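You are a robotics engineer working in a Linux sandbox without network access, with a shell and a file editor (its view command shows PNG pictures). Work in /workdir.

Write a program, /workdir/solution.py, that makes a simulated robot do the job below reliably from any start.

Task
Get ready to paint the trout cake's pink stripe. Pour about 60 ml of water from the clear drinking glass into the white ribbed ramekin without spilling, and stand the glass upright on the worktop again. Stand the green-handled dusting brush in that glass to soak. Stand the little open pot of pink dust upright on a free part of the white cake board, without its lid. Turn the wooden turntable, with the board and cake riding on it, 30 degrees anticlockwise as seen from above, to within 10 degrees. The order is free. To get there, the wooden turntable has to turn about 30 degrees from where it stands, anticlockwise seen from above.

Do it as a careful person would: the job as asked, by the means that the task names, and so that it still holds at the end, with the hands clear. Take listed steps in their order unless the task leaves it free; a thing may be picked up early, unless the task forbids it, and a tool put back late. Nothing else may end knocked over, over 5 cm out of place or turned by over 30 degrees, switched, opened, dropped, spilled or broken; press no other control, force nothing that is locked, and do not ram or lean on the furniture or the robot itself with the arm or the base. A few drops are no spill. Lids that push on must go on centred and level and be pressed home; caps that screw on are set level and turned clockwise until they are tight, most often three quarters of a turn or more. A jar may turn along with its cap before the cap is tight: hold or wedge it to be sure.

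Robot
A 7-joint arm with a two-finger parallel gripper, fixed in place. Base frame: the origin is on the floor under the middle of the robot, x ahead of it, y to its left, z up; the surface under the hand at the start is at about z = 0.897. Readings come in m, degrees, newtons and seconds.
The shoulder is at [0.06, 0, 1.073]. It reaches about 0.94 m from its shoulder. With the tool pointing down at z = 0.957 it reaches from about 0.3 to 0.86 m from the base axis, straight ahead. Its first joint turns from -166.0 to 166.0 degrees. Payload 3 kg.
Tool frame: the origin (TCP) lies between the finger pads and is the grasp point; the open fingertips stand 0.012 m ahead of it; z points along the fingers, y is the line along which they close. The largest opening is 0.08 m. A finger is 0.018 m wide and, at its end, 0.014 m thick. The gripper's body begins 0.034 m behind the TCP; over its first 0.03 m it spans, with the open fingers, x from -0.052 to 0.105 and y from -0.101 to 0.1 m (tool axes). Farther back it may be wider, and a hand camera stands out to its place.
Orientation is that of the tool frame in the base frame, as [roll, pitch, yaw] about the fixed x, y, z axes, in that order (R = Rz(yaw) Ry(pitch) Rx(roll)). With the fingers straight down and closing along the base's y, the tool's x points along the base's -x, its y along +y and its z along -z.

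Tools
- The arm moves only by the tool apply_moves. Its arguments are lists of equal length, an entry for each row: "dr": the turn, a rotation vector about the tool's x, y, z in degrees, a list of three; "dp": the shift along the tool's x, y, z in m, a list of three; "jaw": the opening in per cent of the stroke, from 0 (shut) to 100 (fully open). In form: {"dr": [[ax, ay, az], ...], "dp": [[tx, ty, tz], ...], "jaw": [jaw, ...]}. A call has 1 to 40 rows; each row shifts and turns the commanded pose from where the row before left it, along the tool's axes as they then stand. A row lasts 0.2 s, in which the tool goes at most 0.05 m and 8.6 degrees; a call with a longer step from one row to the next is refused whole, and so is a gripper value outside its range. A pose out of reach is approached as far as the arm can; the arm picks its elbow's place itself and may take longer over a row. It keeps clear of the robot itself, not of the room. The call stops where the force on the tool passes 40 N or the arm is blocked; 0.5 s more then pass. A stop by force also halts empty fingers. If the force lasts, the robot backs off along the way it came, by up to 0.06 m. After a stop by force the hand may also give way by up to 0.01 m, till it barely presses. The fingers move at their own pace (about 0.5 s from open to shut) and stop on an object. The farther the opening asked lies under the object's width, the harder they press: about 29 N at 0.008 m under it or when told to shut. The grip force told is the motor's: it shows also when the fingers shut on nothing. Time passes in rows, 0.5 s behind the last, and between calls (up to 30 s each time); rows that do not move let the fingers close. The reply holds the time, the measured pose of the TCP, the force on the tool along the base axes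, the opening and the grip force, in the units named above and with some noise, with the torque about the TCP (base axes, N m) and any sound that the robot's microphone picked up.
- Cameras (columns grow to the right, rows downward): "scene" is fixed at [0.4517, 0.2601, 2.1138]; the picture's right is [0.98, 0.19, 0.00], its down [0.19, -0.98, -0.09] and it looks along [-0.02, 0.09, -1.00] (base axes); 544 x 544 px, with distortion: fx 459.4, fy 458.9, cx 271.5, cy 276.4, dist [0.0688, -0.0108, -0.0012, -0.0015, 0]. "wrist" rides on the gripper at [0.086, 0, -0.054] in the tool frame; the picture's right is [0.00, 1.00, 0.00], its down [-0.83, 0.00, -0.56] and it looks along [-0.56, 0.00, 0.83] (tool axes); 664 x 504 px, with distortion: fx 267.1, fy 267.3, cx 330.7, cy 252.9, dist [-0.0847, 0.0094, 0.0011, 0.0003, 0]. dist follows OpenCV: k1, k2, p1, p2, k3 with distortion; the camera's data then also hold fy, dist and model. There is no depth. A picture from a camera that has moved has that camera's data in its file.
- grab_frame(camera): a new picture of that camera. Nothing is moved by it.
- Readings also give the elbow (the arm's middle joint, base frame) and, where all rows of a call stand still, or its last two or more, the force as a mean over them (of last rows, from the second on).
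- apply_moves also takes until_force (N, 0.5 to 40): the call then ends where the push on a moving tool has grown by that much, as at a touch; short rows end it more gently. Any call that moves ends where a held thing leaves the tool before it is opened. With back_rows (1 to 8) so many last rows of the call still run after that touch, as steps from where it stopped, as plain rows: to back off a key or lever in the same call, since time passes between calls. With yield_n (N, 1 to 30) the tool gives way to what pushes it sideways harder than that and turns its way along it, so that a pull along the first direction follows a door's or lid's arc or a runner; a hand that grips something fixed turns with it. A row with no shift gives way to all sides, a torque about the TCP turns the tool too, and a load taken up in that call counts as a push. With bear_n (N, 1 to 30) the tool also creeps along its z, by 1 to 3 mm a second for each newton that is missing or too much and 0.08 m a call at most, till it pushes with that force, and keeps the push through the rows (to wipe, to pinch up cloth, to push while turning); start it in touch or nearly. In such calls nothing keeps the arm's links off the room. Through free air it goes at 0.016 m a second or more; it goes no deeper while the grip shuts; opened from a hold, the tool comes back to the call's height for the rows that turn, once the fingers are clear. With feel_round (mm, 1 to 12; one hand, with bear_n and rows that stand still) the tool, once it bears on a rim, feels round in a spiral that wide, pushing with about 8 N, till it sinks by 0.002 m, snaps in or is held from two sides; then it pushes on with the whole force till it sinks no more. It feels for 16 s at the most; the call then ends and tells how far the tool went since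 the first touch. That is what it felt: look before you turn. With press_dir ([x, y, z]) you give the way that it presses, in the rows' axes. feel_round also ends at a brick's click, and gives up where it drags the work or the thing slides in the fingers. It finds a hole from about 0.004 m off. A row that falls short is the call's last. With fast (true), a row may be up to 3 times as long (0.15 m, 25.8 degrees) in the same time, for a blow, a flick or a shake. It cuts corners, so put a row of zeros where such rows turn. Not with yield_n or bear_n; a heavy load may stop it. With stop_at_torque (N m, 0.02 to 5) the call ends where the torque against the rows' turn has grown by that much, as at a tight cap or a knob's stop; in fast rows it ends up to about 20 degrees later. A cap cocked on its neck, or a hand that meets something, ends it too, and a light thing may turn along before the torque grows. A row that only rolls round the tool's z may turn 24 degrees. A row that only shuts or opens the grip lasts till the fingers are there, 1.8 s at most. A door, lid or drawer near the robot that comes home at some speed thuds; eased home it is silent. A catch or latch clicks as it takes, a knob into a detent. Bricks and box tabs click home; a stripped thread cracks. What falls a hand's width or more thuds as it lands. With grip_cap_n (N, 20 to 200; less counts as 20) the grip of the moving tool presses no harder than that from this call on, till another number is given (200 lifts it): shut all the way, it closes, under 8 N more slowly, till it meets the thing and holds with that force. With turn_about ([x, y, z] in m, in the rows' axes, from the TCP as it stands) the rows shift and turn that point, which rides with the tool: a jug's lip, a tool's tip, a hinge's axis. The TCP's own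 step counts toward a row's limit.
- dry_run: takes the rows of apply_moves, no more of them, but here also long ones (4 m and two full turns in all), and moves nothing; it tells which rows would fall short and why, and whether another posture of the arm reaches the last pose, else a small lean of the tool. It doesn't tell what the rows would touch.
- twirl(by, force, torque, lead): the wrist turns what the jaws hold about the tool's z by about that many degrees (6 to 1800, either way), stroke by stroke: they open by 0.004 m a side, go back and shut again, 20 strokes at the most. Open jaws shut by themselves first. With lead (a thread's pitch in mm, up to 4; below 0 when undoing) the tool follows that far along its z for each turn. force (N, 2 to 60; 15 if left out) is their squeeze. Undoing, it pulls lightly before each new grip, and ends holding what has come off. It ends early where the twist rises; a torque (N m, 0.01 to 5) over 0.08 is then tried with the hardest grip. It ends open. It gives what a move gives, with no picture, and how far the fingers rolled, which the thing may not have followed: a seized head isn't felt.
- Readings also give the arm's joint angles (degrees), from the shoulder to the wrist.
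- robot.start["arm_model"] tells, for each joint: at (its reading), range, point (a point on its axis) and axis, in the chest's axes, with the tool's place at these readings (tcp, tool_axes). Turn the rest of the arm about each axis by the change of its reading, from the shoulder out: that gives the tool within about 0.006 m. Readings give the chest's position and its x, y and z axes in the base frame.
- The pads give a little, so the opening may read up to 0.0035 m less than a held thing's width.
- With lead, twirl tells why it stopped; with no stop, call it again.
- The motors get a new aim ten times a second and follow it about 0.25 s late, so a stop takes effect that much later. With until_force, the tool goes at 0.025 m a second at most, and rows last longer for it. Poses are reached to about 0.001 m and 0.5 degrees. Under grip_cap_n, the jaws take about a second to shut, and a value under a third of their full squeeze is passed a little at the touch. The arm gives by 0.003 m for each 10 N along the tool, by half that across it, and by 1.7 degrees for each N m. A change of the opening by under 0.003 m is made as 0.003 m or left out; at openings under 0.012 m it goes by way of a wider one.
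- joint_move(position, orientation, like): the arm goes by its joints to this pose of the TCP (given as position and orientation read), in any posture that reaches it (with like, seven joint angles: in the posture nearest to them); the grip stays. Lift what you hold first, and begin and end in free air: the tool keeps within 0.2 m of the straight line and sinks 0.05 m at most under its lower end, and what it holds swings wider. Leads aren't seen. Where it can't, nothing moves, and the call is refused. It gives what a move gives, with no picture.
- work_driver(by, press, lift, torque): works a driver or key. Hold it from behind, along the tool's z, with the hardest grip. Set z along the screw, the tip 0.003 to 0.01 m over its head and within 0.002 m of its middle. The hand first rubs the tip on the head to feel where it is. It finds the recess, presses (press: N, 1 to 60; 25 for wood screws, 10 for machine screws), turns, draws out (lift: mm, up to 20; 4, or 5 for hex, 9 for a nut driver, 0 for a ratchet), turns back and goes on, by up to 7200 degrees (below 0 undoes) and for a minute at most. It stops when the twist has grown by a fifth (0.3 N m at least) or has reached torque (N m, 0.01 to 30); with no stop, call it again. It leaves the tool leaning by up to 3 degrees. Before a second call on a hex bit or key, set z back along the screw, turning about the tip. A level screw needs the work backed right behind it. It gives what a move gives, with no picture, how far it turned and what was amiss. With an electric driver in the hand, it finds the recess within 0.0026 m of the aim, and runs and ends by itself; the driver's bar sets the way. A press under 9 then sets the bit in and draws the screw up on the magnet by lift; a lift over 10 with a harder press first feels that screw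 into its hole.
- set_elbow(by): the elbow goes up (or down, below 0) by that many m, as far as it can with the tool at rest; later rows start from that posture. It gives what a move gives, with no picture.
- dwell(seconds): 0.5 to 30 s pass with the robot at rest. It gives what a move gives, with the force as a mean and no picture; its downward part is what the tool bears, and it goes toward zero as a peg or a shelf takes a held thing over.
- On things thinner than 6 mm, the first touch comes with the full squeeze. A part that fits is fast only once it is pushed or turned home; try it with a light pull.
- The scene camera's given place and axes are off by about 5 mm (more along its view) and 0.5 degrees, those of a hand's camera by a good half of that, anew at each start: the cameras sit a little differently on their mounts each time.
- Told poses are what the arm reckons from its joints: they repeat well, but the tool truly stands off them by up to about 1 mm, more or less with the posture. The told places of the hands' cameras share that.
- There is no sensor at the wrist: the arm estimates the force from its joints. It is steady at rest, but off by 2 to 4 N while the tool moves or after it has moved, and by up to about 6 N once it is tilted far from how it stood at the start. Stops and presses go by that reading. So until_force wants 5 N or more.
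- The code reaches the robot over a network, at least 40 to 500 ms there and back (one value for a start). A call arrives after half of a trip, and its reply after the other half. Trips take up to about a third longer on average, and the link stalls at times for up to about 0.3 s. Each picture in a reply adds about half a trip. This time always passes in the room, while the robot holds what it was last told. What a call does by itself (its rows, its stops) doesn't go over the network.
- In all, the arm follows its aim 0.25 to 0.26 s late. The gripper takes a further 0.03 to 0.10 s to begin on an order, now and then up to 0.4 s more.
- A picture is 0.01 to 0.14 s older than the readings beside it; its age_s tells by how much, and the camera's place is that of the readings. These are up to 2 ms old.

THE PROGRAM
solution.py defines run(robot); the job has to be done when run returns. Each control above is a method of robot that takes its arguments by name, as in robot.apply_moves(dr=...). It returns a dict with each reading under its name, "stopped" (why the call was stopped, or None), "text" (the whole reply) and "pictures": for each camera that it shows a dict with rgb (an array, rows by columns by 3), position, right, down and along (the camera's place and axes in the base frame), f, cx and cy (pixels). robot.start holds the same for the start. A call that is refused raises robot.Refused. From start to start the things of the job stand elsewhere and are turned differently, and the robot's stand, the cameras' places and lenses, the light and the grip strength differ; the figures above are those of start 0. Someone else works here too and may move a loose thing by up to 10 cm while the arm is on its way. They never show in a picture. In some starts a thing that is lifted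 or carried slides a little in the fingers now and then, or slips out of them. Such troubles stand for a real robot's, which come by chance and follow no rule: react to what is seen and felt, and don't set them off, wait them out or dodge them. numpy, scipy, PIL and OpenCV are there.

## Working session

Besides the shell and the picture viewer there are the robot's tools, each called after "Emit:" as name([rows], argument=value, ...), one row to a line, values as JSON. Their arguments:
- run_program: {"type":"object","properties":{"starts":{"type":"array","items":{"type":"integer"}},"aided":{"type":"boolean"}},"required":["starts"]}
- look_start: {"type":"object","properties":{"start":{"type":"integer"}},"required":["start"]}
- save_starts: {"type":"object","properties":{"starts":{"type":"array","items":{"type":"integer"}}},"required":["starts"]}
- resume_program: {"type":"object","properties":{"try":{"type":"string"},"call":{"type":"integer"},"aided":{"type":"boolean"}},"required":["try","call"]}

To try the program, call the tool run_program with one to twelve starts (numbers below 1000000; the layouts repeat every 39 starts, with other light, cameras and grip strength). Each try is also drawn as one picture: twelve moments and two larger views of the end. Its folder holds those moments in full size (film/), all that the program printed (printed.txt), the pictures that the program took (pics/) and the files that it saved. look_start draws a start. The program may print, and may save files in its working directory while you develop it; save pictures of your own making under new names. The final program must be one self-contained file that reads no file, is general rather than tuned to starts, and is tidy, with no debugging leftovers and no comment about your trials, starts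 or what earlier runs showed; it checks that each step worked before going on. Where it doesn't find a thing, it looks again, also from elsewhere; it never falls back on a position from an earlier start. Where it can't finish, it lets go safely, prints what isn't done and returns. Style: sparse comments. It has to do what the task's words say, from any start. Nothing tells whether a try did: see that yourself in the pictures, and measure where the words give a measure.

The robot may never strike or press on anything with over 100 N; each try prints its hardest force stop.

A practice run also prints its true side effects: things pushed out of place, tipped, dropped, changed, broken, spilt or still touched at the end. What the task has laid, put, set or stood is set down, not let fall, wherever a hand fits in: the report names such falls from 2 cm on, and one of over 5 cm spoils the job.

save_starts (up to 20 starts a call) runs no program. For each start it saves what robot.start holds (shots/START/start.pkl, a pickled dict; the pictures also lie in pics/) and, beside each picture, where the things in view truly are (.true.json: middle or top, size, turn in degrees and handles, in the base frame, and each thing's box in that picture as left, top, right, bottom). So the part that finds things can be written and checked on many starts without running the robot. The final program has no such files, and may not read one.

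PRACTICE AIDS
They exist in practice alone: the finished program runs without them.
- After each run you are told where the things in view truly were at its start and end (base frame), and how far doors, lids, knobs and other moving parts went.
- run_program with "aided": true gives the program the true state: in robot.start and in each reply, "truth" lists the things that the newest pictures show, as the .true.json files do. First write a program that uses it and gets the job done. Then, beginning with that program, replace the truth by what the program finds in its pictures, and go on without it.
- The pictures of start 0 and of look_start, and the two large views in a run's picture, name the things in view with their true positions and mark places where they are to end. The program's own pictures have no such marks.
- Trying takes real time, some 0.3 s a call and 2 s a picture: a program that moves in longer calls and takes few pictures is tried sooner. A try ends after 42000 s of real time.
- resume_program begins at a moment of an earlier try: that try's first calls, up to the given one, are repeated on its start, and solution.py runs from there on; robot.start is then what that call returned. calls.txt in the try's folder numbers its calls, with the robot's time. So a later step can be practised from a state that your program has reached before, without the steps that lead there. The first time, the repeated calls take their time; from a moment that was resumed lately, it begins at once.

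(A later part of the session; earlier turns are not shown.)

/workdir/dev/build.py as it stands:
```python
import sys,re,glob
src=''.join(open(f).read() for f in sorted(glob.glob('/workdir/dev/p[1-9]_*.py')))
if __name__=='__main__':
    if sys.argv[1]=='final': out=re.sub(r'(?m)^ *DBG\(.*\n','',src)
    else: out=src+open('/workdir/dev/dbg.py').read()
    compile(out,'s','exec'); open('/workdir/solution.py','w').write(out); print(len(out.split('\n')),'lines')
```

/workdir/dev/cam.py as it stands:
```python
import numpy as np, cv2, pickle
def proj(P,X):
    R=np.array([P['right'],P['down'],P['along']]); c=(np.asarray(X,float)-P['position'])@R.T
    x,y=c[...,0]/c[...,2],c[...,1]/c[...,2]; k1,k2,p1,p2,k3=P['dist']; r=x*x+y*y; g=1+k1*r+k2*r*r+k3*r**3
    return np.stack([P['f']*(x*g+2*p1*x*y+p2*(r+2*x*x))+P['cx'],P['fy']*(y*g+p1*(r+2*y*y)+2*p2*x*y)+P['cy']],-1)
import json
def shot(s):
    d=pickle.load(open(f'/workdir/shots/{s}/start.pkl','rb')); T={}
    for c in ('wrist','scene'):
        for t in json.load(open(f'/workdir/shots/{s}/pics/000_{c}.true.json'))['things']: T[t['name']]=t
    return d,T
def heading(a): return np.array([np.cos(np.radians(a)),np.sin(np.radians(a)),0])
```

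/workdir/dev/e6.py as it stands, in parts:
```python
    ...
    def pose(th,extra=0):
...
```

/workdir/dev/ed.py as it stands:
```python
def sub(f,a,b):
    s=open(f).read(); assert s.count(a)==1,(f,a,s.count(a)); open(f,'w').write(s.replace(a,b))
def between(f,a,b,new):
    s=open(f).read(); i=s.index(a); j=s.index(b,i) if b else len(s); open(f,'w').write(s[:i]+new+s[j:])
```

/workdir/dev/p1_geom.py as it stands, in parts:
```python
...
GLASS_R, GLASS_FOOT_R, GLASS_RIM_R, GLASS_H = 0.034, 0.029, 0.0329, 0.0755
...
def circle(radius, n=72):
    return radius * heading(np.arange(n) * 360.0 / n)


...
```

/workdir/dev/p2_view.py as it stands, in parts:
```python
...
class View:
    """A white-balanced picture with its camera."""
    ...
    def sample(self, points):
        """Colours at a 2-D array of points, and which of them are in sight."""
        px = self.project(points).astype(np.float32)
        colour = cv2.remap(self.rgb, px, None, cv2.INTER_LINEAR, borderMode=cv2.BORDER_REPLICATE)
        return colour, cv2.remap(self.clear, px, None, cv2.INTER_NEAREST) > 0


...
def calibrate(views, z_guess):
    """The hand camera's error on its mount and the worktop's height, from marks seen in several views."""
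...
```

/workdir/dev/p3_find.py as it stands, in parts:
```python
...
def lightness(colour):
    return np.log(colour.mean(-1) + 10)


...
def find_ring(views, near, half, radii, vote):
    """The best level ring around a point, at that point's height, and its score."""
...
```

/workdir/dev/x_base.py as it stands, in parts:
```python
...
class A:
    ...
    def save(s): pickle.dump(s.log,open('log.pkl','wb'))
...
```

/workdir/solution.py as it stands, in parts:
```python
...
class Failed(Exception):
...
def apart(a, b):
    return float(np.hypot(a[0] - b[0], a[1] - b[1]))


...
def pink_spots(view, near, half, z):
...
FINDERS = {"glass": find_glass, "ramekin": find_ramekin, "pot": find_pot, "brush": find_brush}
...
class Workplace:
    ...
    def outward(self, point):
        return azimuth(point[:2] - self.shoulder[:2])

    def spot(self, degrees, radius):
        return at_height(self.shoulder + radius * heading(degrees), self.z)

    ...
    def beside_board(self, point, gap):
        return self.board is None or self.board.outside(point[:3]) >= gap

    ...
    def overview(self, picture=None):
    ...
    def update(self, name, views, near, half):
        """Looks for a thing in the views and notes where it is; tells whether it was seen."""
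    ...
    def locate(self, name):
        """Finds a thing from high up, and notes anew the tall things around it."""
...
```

View /workdir/runs/032_start417892/film.png

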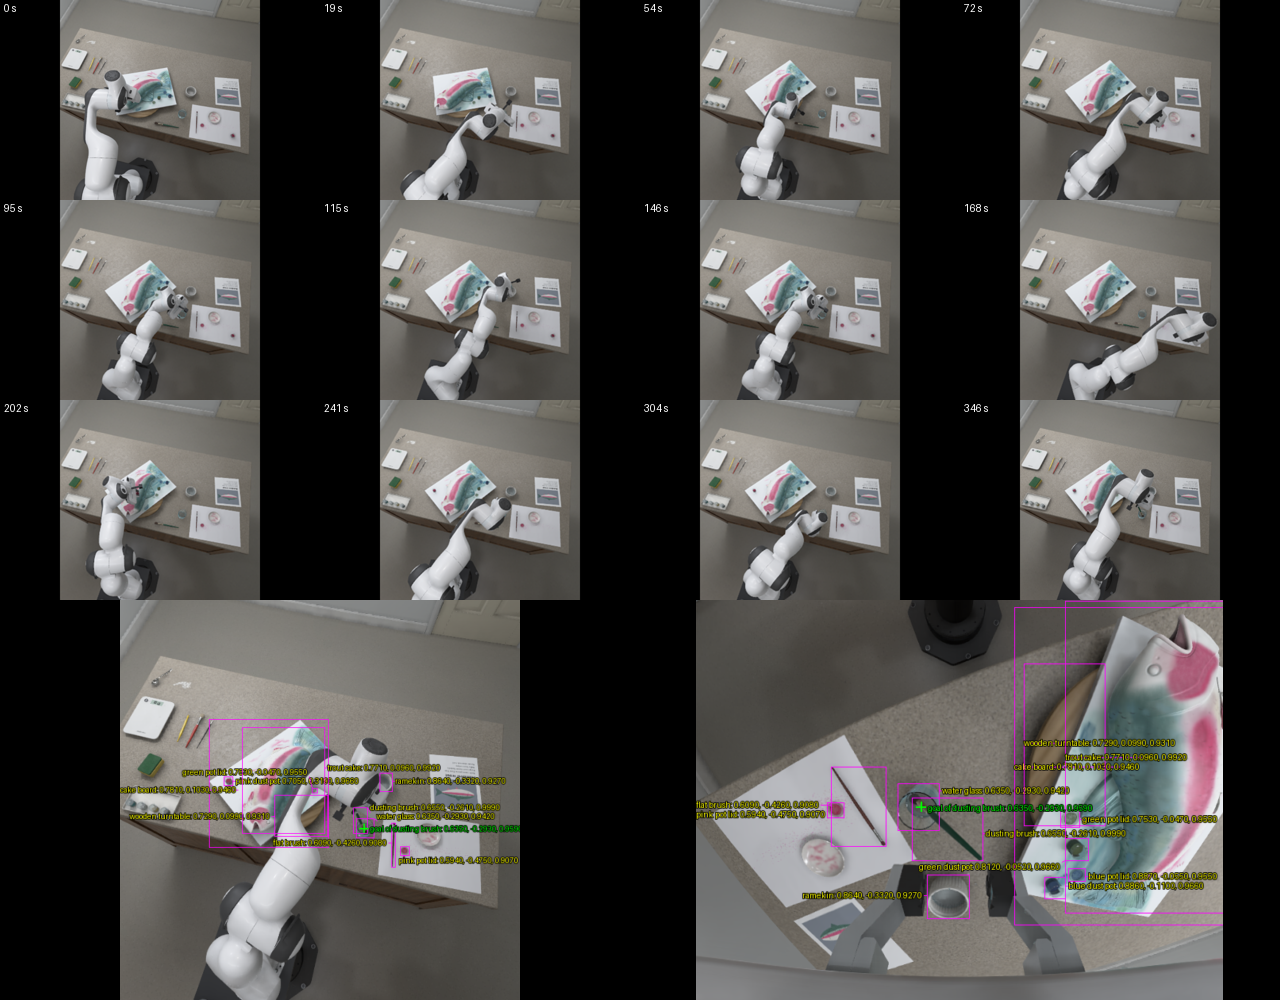

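View /workdir/runs/032_start560234/film.png

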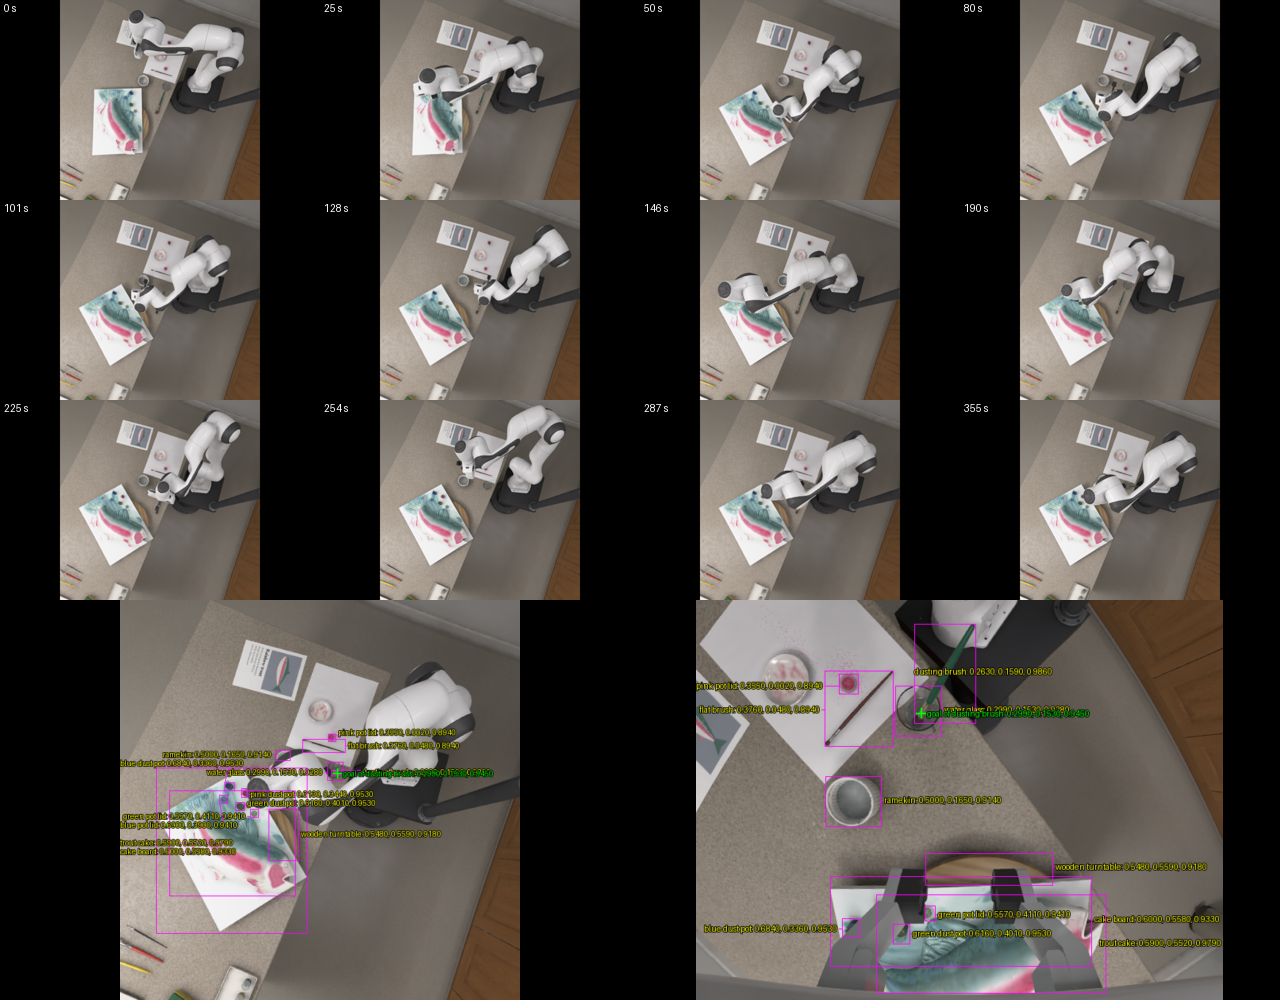

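View /workdir/runs/032_start731556/film.png

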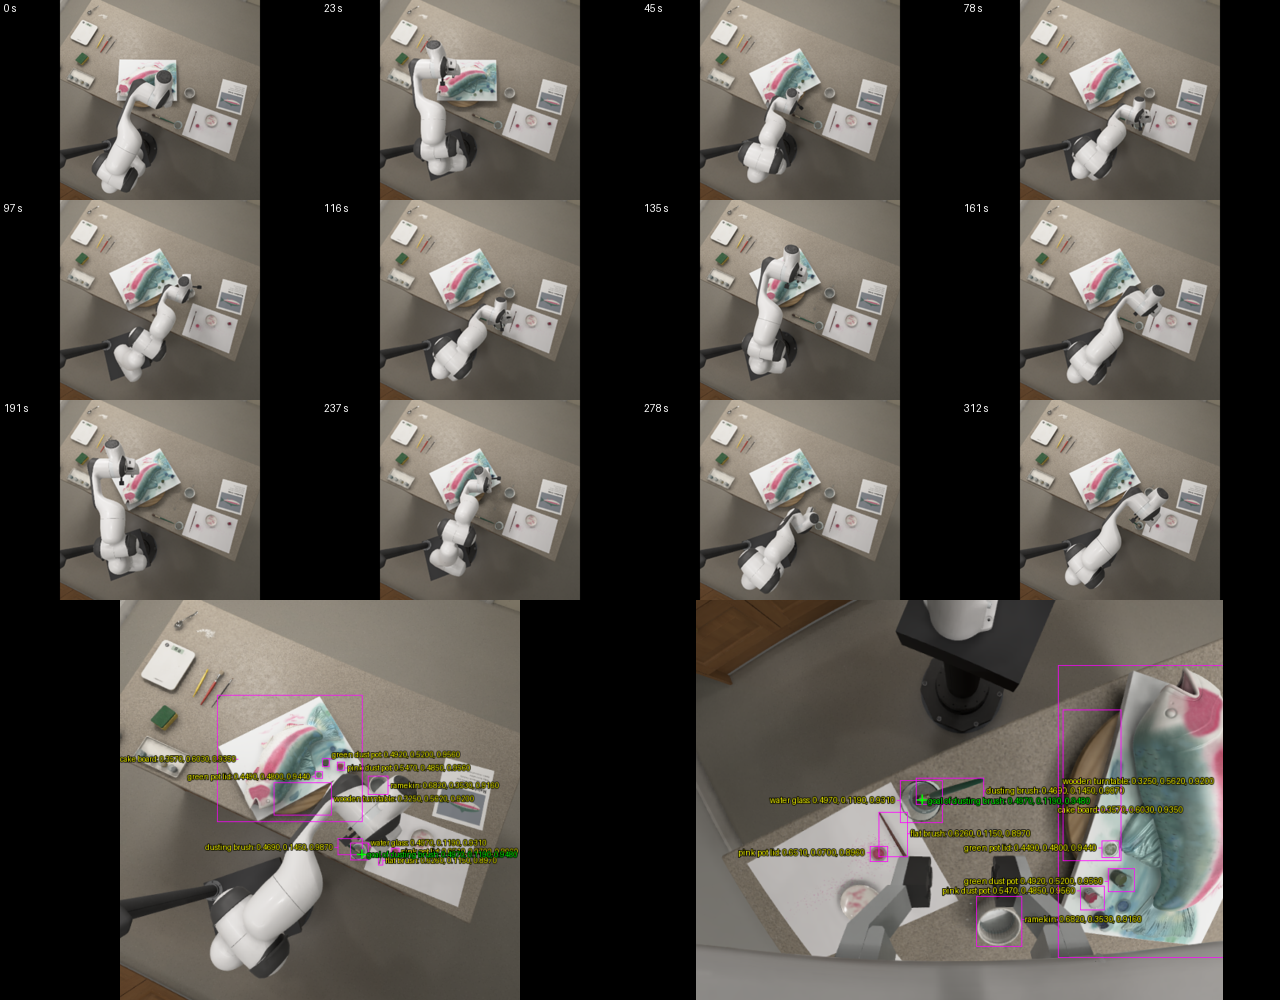

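```bash
cd /workdir/runs; tail -n 75 032_start417892/calls.txt | cut -c1-220; ls 032_start417892/pics | grep png | tail -n 22
```

```text
97 211.1 s apply_moves
98 213.2 s apply_moves
99 215.3 s apply_moves
100 217.0 s apply_moves
101 219.9 s joint_move
102 221.4 s dwell
103 221.8 s grab_frame
104 223.7 s joint_move
105 225.1 s dwell
106 225.6 s grab_frame
107 229.4 s joint_move
108 230.9 s dwell
109 231.3 s grab_frame
110 233.3 s joint_move
111 234.7 s dwell
112 235.2 s grab_frame
113 241.1 s joint_move
114 243.6 s apply_moves
115 245.0 s dwell
116 245.4 s grab_frame
117 246.8 s apply_moves
118 248.5 s apply_moves
119 251.3 s apply_moves
120 254.2 s apply_moves
121 255.4 s apply_moves
122 257.3 s apply_moves
123 258.8 s dwell
124 259.3 s grab_frame
125 261.0 s apply_moves
126 262.9 s apply_moves
127 265.0 s apply_moves
128 266.3 s apply_moves
129 268.9 s joint_move
130 270.3 s dwell
131 270.7 s grab_frame
132 272.5 s joint_move
133 274.1 s dwell
134 274.5 s grab_frame
135 277.3 s joint_move
136 278.8 s dwell
137 279.2 s grab_frame
138 280.9 s joint_move
139 282.3 s dwell
140 282.9 s grab_frame
141 288.2 s joint_move
142 289.9 s apply_moves
143 291.4 s dwell
144 291.8 s grab_frame
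145 293.2 s apply_moves
146 295.0 s apply_moves
147 297.8 s apply_moves
148 300.6 s apply_moves
149 301.8 s apply_moves
150 303.7 s apply_moves
151 305.1 s dwell
152 305.8 s grab_frame
153 307.6 s apply_moves
154 310.3 s apply_moves
155 316.9 s apply_moves
156 318.3 s dwell
157 318.8 s grab_frame
158 322.2 s apply_moves
159 323.7 s dwell
160 324.2 s grab_frame
161 327.8 s apply_moves
162 330.9 s apply_moves
163 332.9 s apply_moves
164 335.0 s apply_moves
165 336.5 s apply_moves
166 340.2 s joint_move
167 341.6 s dwell
168 342.1 s grab_frame
169 343.8 s joint_move
170 345.2 s dwell
171 345.7 s grab_frame
096_wrist.png
097_scene.png
100_wrist.png
104_wrist.png
109_wrist.png
112_wrist.png
129_wrist.png
133_wrist.png
136_wrist.png
139_wrist.png
144_wrist.png
153_wrist.png
161_wrist.png
164_wrist.png
167_wrist.png
170_wrist.png
175_wrist.png
184_wrist.png
189_wrist.png
193_wrist.png
202_wrist.png
205_wrist.png
```

```bash
cd /workdir/runs; tail -n 80 032_start560234/calls.txt | cut -c1-200; ls 032_start560234/pics | grep png | tail -n 22; grep -n -i -B3 -A3 "refus\|no way" 032_start731556/calls.txt | cut -c1-260
```

```text
116 223.7 s apply_moves
117 224.9 s dwell
118 225.2 s grab_frame
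119 226.3 s apply_moves
120 227.9 s apply_moves
121 230.4 s apply_moves
122 233.2 s apply_moves
123 234.1 s apply_moves
124 235.8 s apply_moves
125 237.1 s dwell
126 237.3 s grab_frame
127 238.8 s apply_moves
128 241.5 s apply_moves
129 245.5 s apply_moves
130 246.7 s dwell
131 246.9 s grab_frame
132 247.4 s grab_frame
133 248.6 s apply_moves
134 249.8 s dwell
135 250.0 s grab_frame
136 250.5 s grab_frame
137 251.7 s apply_moves
138 252.9 s dwell
139 253.2 s grab_frame
140 253.6 s grab_frame
141 254.8 s apply_moves
142 256.0 s dwell
143 256.3 s grab_frame
144 256.7 s grab_frame
145 262.0 s apply_moves
146 265.7 s apply_moves
147 267.5 s apply_moves
148 270.2 s apply_moves
149 271.7 s apply_moves
150 274.4 s apply_moves
151 276.9 s apply_moves
152 280.9 s joint_move
153 284.1 s joint_move
154 285.4 s dwell
155 285.6 s grab_frame
156 287.4 s joint_move
157 288.6 s dwell
158 288.9 s grab_frame
159 290.7 s joint_move
160 291.9 s dwell
161 292.1 s grab_frame
162 293.8 s joint_move
163 295.0 s dwell
164 295.2 s grab_frame
165 303.0 s joint_move
166 304.7 s apply_moves
167 306.0 s dwell
168 306.2 s grab_frame
169 307.3 s apply_moves
170 308.8 s apply_moves
171 311.4 s apply_moves
172 314.2 s apply_moves
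173 315.2 s apply_moves
174 317.0 s apply_moves
175 318.2 s dwell
176 318.5 s grab_frame
177 320.0 s apply_moves
178 322.5 s apply_moves
179 327.2 s apply_moves
180 328.5 s dwell
181 328.7 s grab_frame
182 331.7 s apply_moves
183 332.9 s dwell
184 333.1 s grab_frame
185 336.4 s apply_moves
186 339.3 s apply_moves
187 341.0 s apply_moves
188 343.0 s apply_moves
189 344.7 s apply_moves
190 349.4 s joint_move
191 350.7 s dwell
192 350.9 s grab_frame
193 353.4 s joint_move
194 354.6 s dwell
195 354.9 s grab_frame
136_wrist.png
140_wrist.png
145_wrist.png
154_wrist.png
159_wrist.png
160_scene.png
163_wrist.png
164_scene.png
167_wrist.png
168_scene.png
171_wrist.png
172_scene.png
184_wrist.png
188_wrist.png
191_wrist.png
194_wrist.png
199_wrist.png
207_wrist.png
213_wrist.png
216_wrist.png
225_wrist.png
228_wrist.png
```

```bash
cd /workdir/runs; python3 - <<'E'
from PIL import Image
def sheet(d, names, out):
    ims=[Image.open(f"{d}/pics/{n}.png").convert("RGB") for n in names]
    W=664;H=544
    s=Image.new("RGB",(W*2,H*((len(ims)+1)//2)))
    for i,im in enumerate(ims): s.paste(im,((i%2)*W,(i//2)*H))
    s.save(out)
sheet("032_start560234",["159_wrist","160_scene","171_wrist","213_wrist"],"/tmp/a.png")
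sheet("032_start417892",["144_wrist","153_wrist","161_wrist","205_wrist"],"/tmp/b.png")
E
cat 032_start560234/pics/159_wrist.json; echo; cat 032_start560234/pics/163_wrist.json; echo; cat 032_start560234/pics/160_scene.json; cat /workdir/dev/lib.py
```

```text
{"position": [0.5036, 0.1277, 1.1406], "right": [0.2203, -0.9754, -0.0082], "down": [-0.6492, -0.1529, 0.745], "along": [-0.7279, -0.1588, -0.667], "f": 267.1, "cx": 330.7, "cy": 252.9, "fy": 267.3, "dist": [-0.0847, 0.0094, 0.0011, 0.0003, 0], "model": "radial", "age_s": 0.11}
{"position": [0.5153, 0.1105, 1.1404], "right": [0.1745, -0.9847, -0.0038], "down": [-0.6556, -0.119, 0.7457], "along": [-0.7347, -0.1276, -0.6663], "f": 267.1, "cx": 330.7, "cy": 252.9, "fy": 267.3, "dist": [-0.0847, 0.0094, 0.0011, 0.0003, 0], "model": "radial", "age_s": 0.104}
{"position": [0.282, 0.451, 2.1278], "right": [-0.9563, -0.2924, 0.0], "down": [-0.2896, 0.9469, -0.1401], "along": [0.041, -0.134, -0.9901], "f": 403.1, "cx": 271.5, "cy": 276.4, "fy": 402.7, "dist": [0.0688, -0.0108, -0.0012, -0.0015, 0], "model": "radial", "age_s": 0.105}import build,pickle,json,glob,sys,time
from cam import shot
exec(compile(build.src,'SRC','exec'))
np.set_printoptions(precision=4,suppress=True,linewidth=200,legacy='1.25')
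LAST={}; LOUD=[False]
def DBG(n,*a):
    LAST[n]=a
    if LOUD[0] and n!='rate': print(n,*a)
def rundir(r): return '/workdir/runs/'+r if isinstance(r,str) else glob.glob('/workdir/runs/%03d_*'%r)[0]
def runs(*pre): return [d.split('/')[-1] for p in pre for d in sorted(glob.glob('/workdir/runs/%s*'%p))]
def metas(r): return {m['n']:m for m in pickle.load(open(rundir(r)+'/views.pkl','rb'))}
def logof(r): return open(rundir(r)+'/log.txt').read().split('\n')
def before(r,key,k=1):
    "for each log line starting with key: the last k picture numbers"
    out=[];ps=[]
    for l in logof(r):
        w=l.split()
        if len(w)>1 and w[1]=='pic': ps.append(int(w[0]))
        if l.strip().startswith(key): out.append(ps[-k:])
    return out
def calib(r):
    l=[l for l in logof(r) if l.startswith('    calib')][-1].replace('[',' ').replace(']',' ').split()
    v=np.array(l[4:11],float); return np.r_[v[:3]/1000,np.radians(v[3:6])],v[6]
def picfile(r,n): return sorted(glob.glob(rundir(r)+'/pics/*.png'))[2+sorted(metas(r)).index(n)]
def view(r,n,correct=True,mask=True):
    m=metas(r)[n]; b=picfile(r,n)[:-4]; P=json.load(open(b+'.json')); P['rgb']=cv2.imread(b+'.png')[...,::-1]
    if m['cam']=='scene': return View(P)
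    v=View(P,calib(r)[0] if correct else np.zeros(6)); v.hand=frame(m['position'],Rotation.from_euler('xyz',m['orientation'],degrees=True).as_matrix())
    if mask: v.hide_hand(v.hand,m['width'])
    v.truth={t['name']:t for t in m['truth'] or []}
    return v
```

View /tmp/a.png

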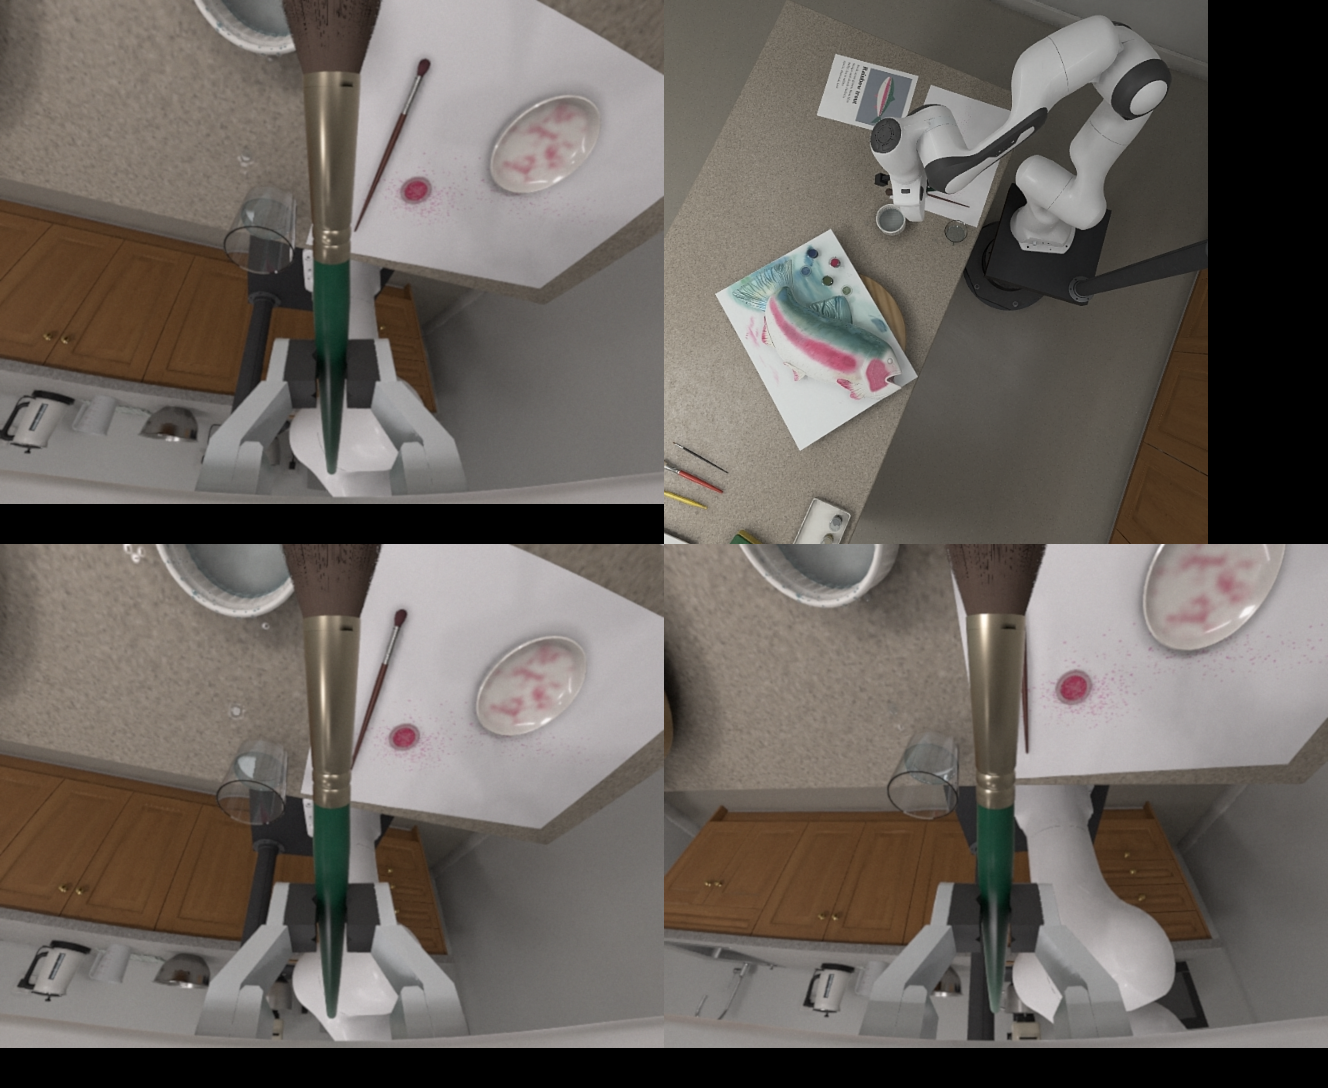

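View /tmp/b.png

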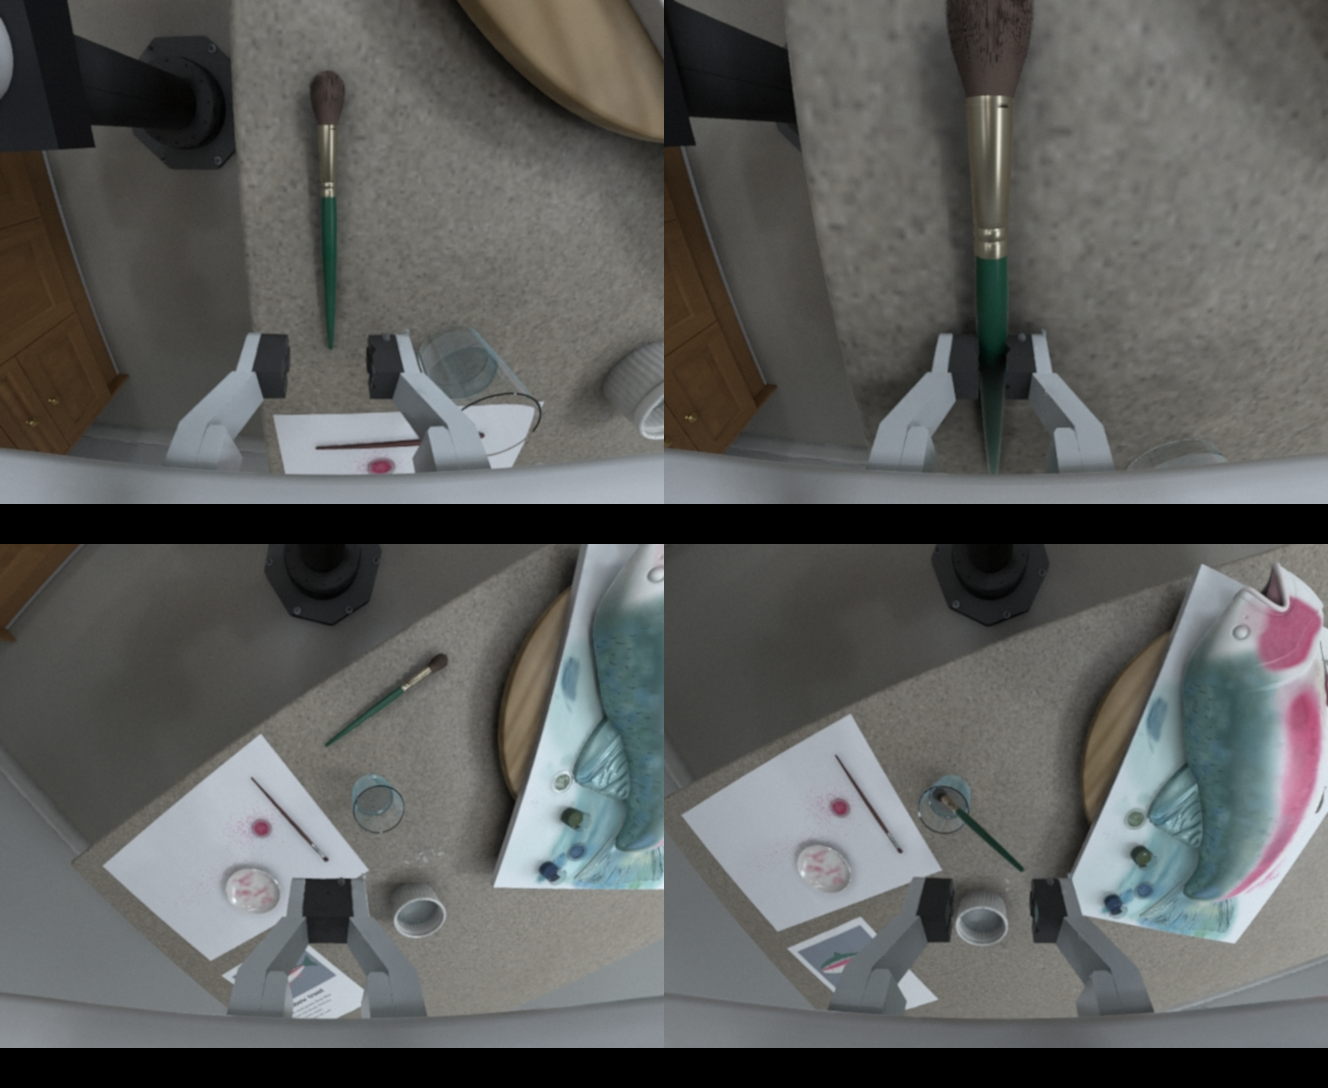

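```bash
cd /workdir/dev; cat > t_ready.py <<'E'
from lib import *
d='/workdir/runs/032_start560234/pics/'
def load(b,mount=np.zeros(6)):
    P=json.load(open(b[:-4]+'.json')); P['rgb']=cv2.imread(b)[...,::-1]; return View(P,mount)
files=sorted(glob.glob(d+'*_wrist.png'))
mount,z=calibrate([load(f) for f in files[1:5]],0.9)
print(mount,z)
radii = GLASS_RIM_R + np.array([-0.0035, 0, 0.0035])
for n in ('159','163','167','171','213'):
    v=load(d+n+'_wrist.png',mount)
    rim,q=find_ring([v],np.array([0.299,0.153,z+GLASS_H]),0.01,radii,faint_line)
    c=[lightness(v.sample((rim+circle(r))[None])[0])[0] for r in radii]
    print(n,rim,round(q,2),'share of rim on dark ground',np.mean(np.minimum(c[0],c[2])<np.log(55)).round(2))
E
python3 t_ready.py; grep -n "def bring" -A 14 p?_*.py; cat ed.py
```

```text
[ 0.0014 -0.0009  0.0068 -0.0015 -0.0032 -0.0018] 0.890439823386927
159 [0.3006 0.1542 0.9659] 0.3 share of rim on dark ground 0.22
163 [0.2991 0.1534 0.9659] 0.28 share of rim on dark ground 0.25
167 [0.2992 0.1534 0.9659] 0.29 share of rim on dark ground 0.24
171 [0.3002 0.154  0.9659] 0.3 share of rim on dark ground 0.22
213 [0.2989 0.153  0.9659] 0.61 share of rim on dark ground 0.0
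p6_job.py:35:    def bring(self, name, target, route, options):
p6_job.py-36-        """Carries a thing to where its target is in sight, planning anew until that is where the route has it."""
p6_job.py-37-        for _ in range(4):
p6_job.py-38-            option, expected = self.rank(route, options, name, from_here=True)[0][0], self.things[target]
p6_job.py-39-            self.carry(name, *route(*option).poses["ready"])
p6_job.py-40-            if self.update(target, [self.look()], expected, 0.13):
p6_job.py-41-                if apart(expected, self.things[target]) < 0.012:
p6_job.py-42-                    return option
p6_job.py-43-            elif not self.update(target, [self.overview()], expected, 0.15):
p6_job.py-44-                break
p6_job.py-45-        raise Failed(f"the {target} isn't where it was")
p6_job.py-46-
p6_job.py-47-    def lower(self, pose):
p6_job.py-48-        """Goes down until the hand or its load stands firmly; returns how far above the pose that is."""
p6_job.py-49-        arm = self.arm
def sub(f,a,b):
    s=open(f).read(); assert s.count(a)==1,(f,a,s.count(a)); open(f,'w').write(s.replace(a,b))
def between(f,a,b,new):
    s=open(f).read(); i=s.index(a); j=s.index(b,i) if b else len(s); open(f,'w').write(s[:i]+new+s[j:])
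```

```bash
cd /workdir/dev; python3 - <<'E'
from ed import *
sub('p6_job.py','''            elif not self.update(target, [self.overview()], expected, 0.15):
                break
        raise Failed(f"the {target} isn't where it was")
''','''            elif not self.update(target, [self.overview()], expected, 0.15):
                break
            elif apart(expected, self.things[target]) < 0.03:
                options = [other for other in options if other is not option]  # it doesn't show from this side
        raise Failed(f"the {target} isn't seen where it was")
''')
E
python3 build.py final; cd ..; python3 -m py_compile solution.py && diff solution.py runs/032_start560234/solution.py; rm -rf __pycache__
```

```text
1402 lines
1059,1061c1059
<             elif apart(expected, self.things[target]) < 0.03:
<                 options = [other for other in options if other is not option]  # it doesn't show from this side
<         raise Failed(f"the {target} isn't seen where it was")
---
>         raise Failed(f"the {target} isn't where it was")
```

Emit:
run_program(starts=[560234])

```text
start 560234: the program ran to its end; ended at 333 s after 185 calls; force stops 0; side effects: none; picture: runs/033_start560234/film.png
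truly, at the start (base frame, m): water glass middle [0.303, 0.164, 0.928], turned 84.0 degrees; ramekin middle [0.5, 0.165, 0.914], turned 169.0 degrees; dusting brush middle [0.314, 0.295, 0.897], turned -3.0 degrees; pink dust pot middle [0.39, -0.225, 0.905], turned 125.0 degrees; cake board middle [0.593, 0.533, 0.933], turned 109.0 degrees; wooden turntable middle [0.548, 0.559, 0.918], turned to -0.0 degrees (shut 0.0, open 360.0); flat brush middle [0.376, 0.048, 0.894], turned -91.0 degrees; mixing dish middle [0.435, -0.093, 0.898], turned 84.0 degrees; pink pot lid middle [0.355, 0.002, 0.894], turned 84.0 degrees; work sheet middle [0.379, -0.101, 0.891], its own corners [[0.516, -0.307, 0.892], [0.532, 0.093, 0.891], [0.242, 0.104, 0.891], [0.226, -0.295, 0.891]], 100% lying open; blue dust pot middle [0.558, 0.298, 0.953], turned 51.0 degrees; blue pot lid middle [0.589, 0.343, 0.941], turned 104.0 degrees; trout print middle [0.699, -0.212, 0.891], its own corners [[0.841, -0.316, 0.891], [0.835, -0.1, 0.891], [0.556, -0.108, 0.892], [0.562, -0.324, 0.892]], 100% lying open; green dust pot middle [0.53, 0.388, 0.953], turned 25.0 degrees
truly, at the end (base frame, m): water glass middle [0.301, 0.154, 0.928], turned 88.0 degrees; ramekin middle [0.5, 0.165, 0.914], turned 169.0 degrees; dusting brush middle [0.264, 0.159, 0.985], turned -92.0 degrees; pink dust pot middle [0.617, 0.342, 0.953], turned -125.0 degrees; cake board middle [0.6, 0.558, 0.933], turned 138.0 degrees; wooden turntable middle [0.548, 0.559, 0.918], turned to 29.5 degrees (shut 0.0, open 360.0); green pot lid middle [0.558, 0.411, 0.941], turned 134.0 degrees; green dust pot middle [0.616, 0.401, 0.953], turned 54.0 degrees; flat brush middle [0.376, 0.048, 0.894], turned -91.0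 degrees; trout cake middle [0.59, 0.552, 0.979], turned 138.0 degrees; blue dust pot middle [0.685, 0.337, 0.953], turned 80.0 degrees; pink pot lid middle [0.355, 0.002, 0.894], turned 84.0 degrees; blue pot lid middle [0.69, 0.391, 0.941], turned 133.0 degrees
truly, parts that move: wooden turntable turns from 0 (shut) to 360 (open) degrees: -0 at the start, -0 to 29.5 on the way, 29.5 at the end
The board is seen turned by 30 degrees
Done: turn the turntable
Trouble: the glass is not to be seen
The glass went from 109 to 48 ml
Done: pour the water
Done: stand the pink dust on the board
Done: stand the brush in the glass
```

```bash
cd /workdir/runs/033_start560234; ls pics | grep png | tr '\n' ' '; python3 - <<'E'
from PIL import Image, ImageDraw
import glob
fs=sorted(glob.glob('pics/*.png'))[2:26]
s=Image.new("RGB",(332*4,252*6))
for i,f in enumerate(fs):
    im=Image.open(f).convert("RGB").resize((332,252)); ImageDraw.Draw(im).text((3,3),f[5:],fill=(255,255,0))
    s.paste(im,((i%4)*332,(i//4)*252))
s.save('/tmp/a.png')
E
```

```text
000_scene.png 000_wrist.png 003_wrist.png 007_wrist.png 011_wrist.png 015_wrist.png 020_wrist.png 024_wrist.png 036_wrist.png 039_wrist.png 040_scene.png 043_wrist.png 047_wrist.png 051_wrist.png 054_wrist.png 058_wrist.png 061_wrist.png 066_wrist.png 070_wrist.png 075_wrist.png 079_wrist.png 080_scene.png 083_wrist.png 087_wrist.png 092_wrist.png 097_wrist.png 105_wrist.png 107_wrist.png 111_wrist.png 123_wrist.png 130_wrist.png 133_wrist.png 134_scene.png 138_wrist.png 141_wrist.png 147_wrist.png 150_wrist.png 165_wrist.png 168_wrist.png 172_wrist.png 175_wrist.png 180_wrist.png 188_wrist.png 194_wrist.png 195_scene.png 198_wrist.png 201_wrist.png 204_wrist.png 213_wrist.png 216_wrist.png 
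```

View /tmp/a.png

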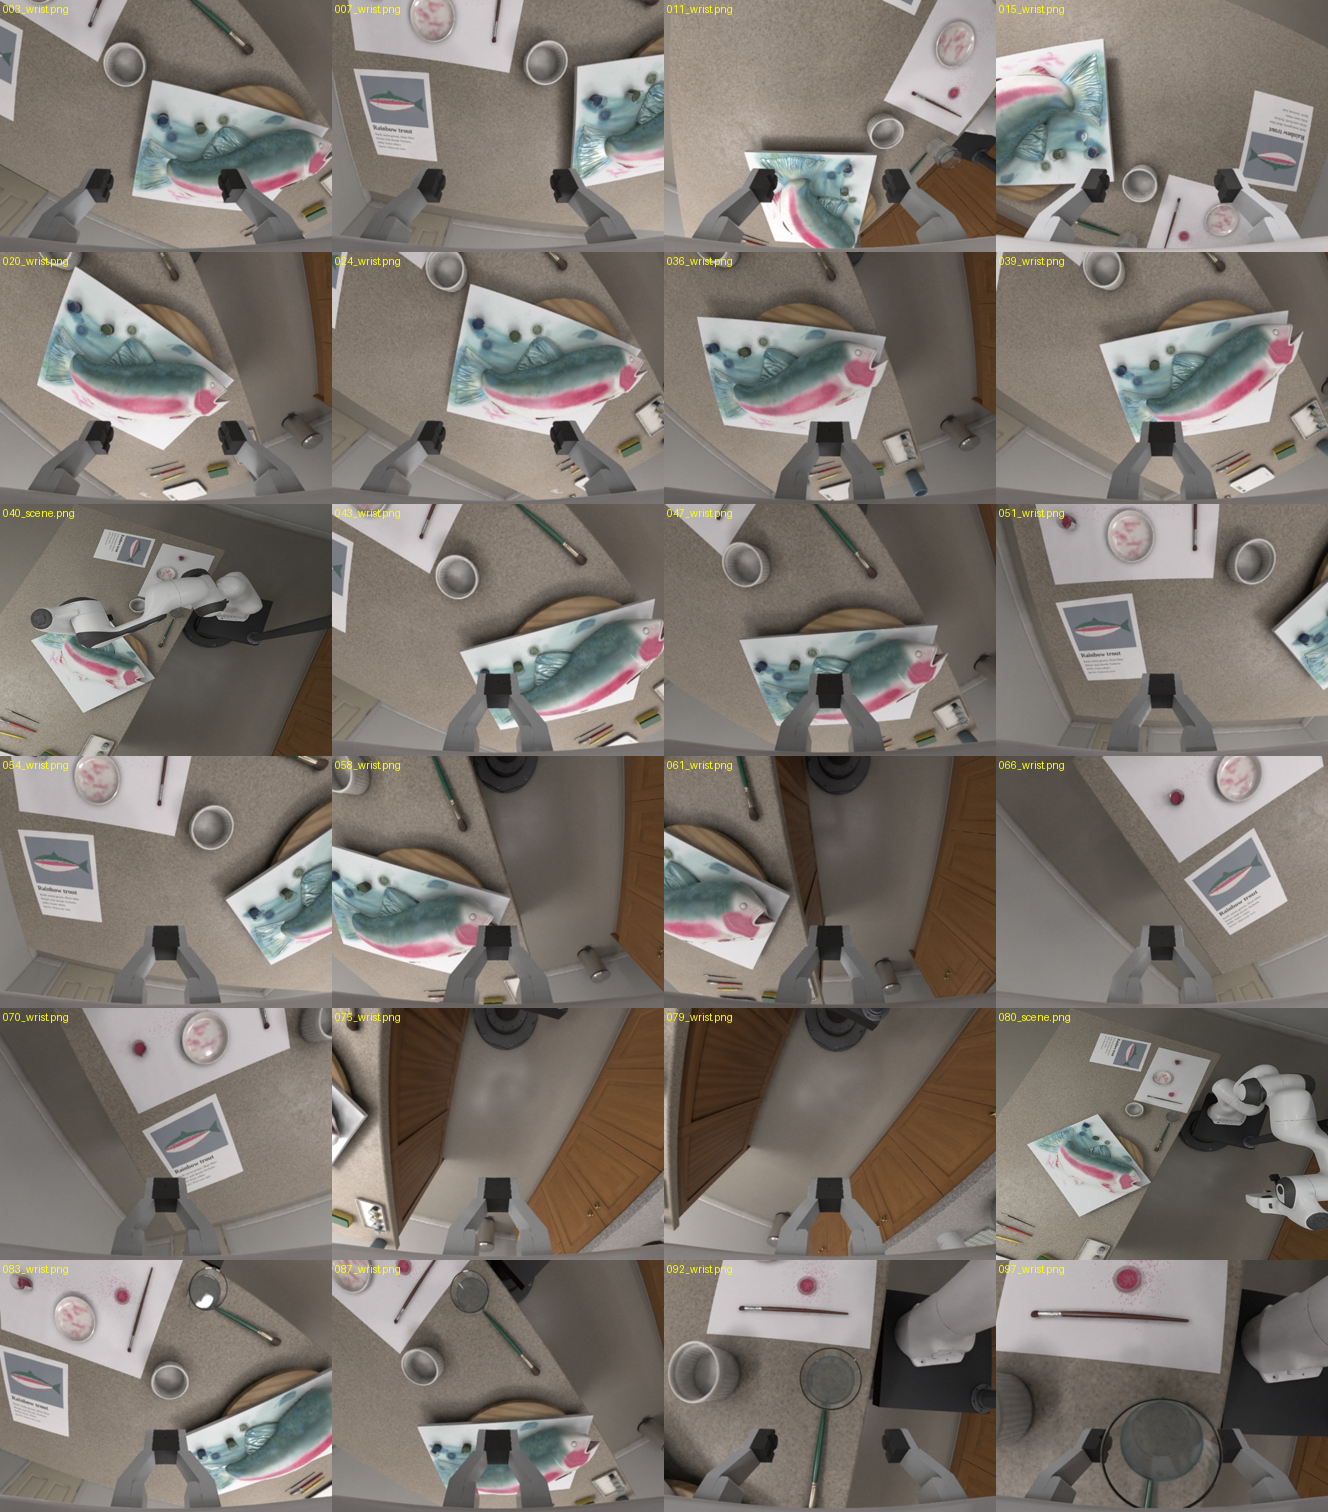

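```bash
cd /workdir/dev; f=$(grep -l "def hints" p?_*.py); python3 - "$f" <<'E'
import sys
from ed import *
between(sys.argv[1],'    def hints(self, name):','    def locate(self, name):','''    def guesses(self, name):
        """Where the scene camera seems to show a thing."""
        middle, overview = self.spot(self.outward(self.arm.pose[:3, 3]), 0.5), self.overview()
        found = (pink_spots(overview, middle, 0.9, self.z) if name == "pot"
                 else [FINDERS[name]([overview], middle, 0.8, self.z)])
        return [p for p in found if p is not None and apart(p, self.shoulder) < 1 and self.beside_board(p, 0.1)]

    def hints(self, name):
        """Places to look for a thing, the likeliest first."""
        if name in self.things:
            yield self.things[name]
        bearing, tried = self.outward(self.arm.pose[:3, 3]), []
        for turn, radius in itertools.product((0, -35, 35, -70, 70), (0.4, 0.62)):
            for guess in self.guesses(name):
                if all(apart(guess, other) > 0.05 for other in tried):
                    tried.append(guess)
                    yield guess
            yield self.spot(bearing + turn, radius)

''')
E
python3 build.py final; cd ..; python3 -m py_compile solution.py; python3 -m pyflakes solution.py 2>&1 | head; rm -rf __pycache__; awk 'length>120' solution.py | wc -l; python3 -c "print(560234%39, [(s,s%39) for s in (61307,140521,222890,305417,398764,470113,589026,664431,712958,803377,891240,956782)])"
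```

```text
1408 lines
python3.13: No module named pyflakes
0
38 [(61307, 38), (140521, 4), (222890, 5), (305417, 8), (398764, 28), (470113, 7), (589026, 9), (664431, 27), (712958, 38), (803377, 16), (891240, 12), (956782, 34)]
```

Emit:
run_program(starts=[560234])

```text
start 560234: the program ran to its end; ended at 287 s after 153 calls; force stops 0; side effects: none; picture: runs/034_start560234/film.png
truly, at the start (base frame, m): water glass middle [0.303, 0.164, 0.928], turned 84.0 degrees; ramekin middle [0.5, 0.165, 0.914], turned 169.0 degrees; dusting brush middle [0.314, 0.295, 0.897], turned -3.0 degrees; pink dust pot middle [0.39, -0.225, 0.905], turned 125.0 degrees; cake board middle [0.593, 0.533, 0.933], turned 109.0 degrees; wooden turntable middle [0.548, 0.559, 0.918], turned to -0.0 degrees (shut 0.0, open 360.0); flat brush middle [0.376, 0.048, 0.894], turned -91.0 degrees; mixing dish middle [0.435, -0.093, 0.898], turned 84.0 degrees; pink pot lid middle [0.355, 0.002, 0.894], turned 84.0 degrees; work sheet middle [0.379, -0.101, 0.891], its own corners [[0.516, -0.307, 0.892], [0.532, 0.093, 0.891], [0.242, 0.104, 0.891], [0.226, -0.295, 0.891]], 100% lying open; blue dust pot middle [0.558, 0.298, 0.953], turned 51.0 degrees; blue pot lid middle [0.589, 0.343, 0.941], turned 104.0 degrees; trout print middle [0.699, -0.212, 0.891], its own corners [[0.841, -0.316, 0.891], [0.835, -0.1, 0.891], [0.556, -0.108, 0.892], [0.562, -0.324, 0.892]], 100% lying open; green dust pot middle [0.53, 0.388, 0.953], turned 25.0 degrees
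truly, at the end (base frame, m): water glass middle [0.299, 0.155, 0.928], turned 84.0 degrees; ramekin middle [0.5, 0.165, 0.914], turned 169.0 degrees; dusting brush middle [0.262, 0.159, 0.986], turned -93.0 degrees; pink dust pot middle [0.62, 0.34, 0.953], turned -125.0 degrees; cake board middle [0.6, 0.558, 0.933], turned 138.0 degrees; wooden turntable middle [0.548, 0.559, 0.918], turned to 29.4 degrees (shut 0.0, open 360.0); green pot lid middle [0.558, 0.411, 0.941], turned 134.0 degrees; green dust pot middle [0.616, 0.401, 0.953], turned 54.0 degrees; flat brush middle [0.376, 0.048, 0.894], turned -91.0 degrees; trout cake middle [0.59, 0.552, 0.979], turned 138.0 degrees; blue dust pot middle [0.684, 0.336, 0.953], turned 80.0 degrees; pink pot lid middle [0.355, 0.002, 0.894], turned 84.0 degrees; blue pot lid middle [0.69, 0.391, 0.941], turned 133.0 degrees
truly, parts that move: wooden turntable turns from 0 (shut) to 360 (open) degrees: -0 at the start, -0.1 to 29.4 on the way, 29.4 at the end
The board is seen turned by 29 degrees
Done: turn the turntable
The glass went from 109 to 49 ml
Done: pour the water
Done: stand the pink dust on the board
Done: stand the brush in the glass
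```

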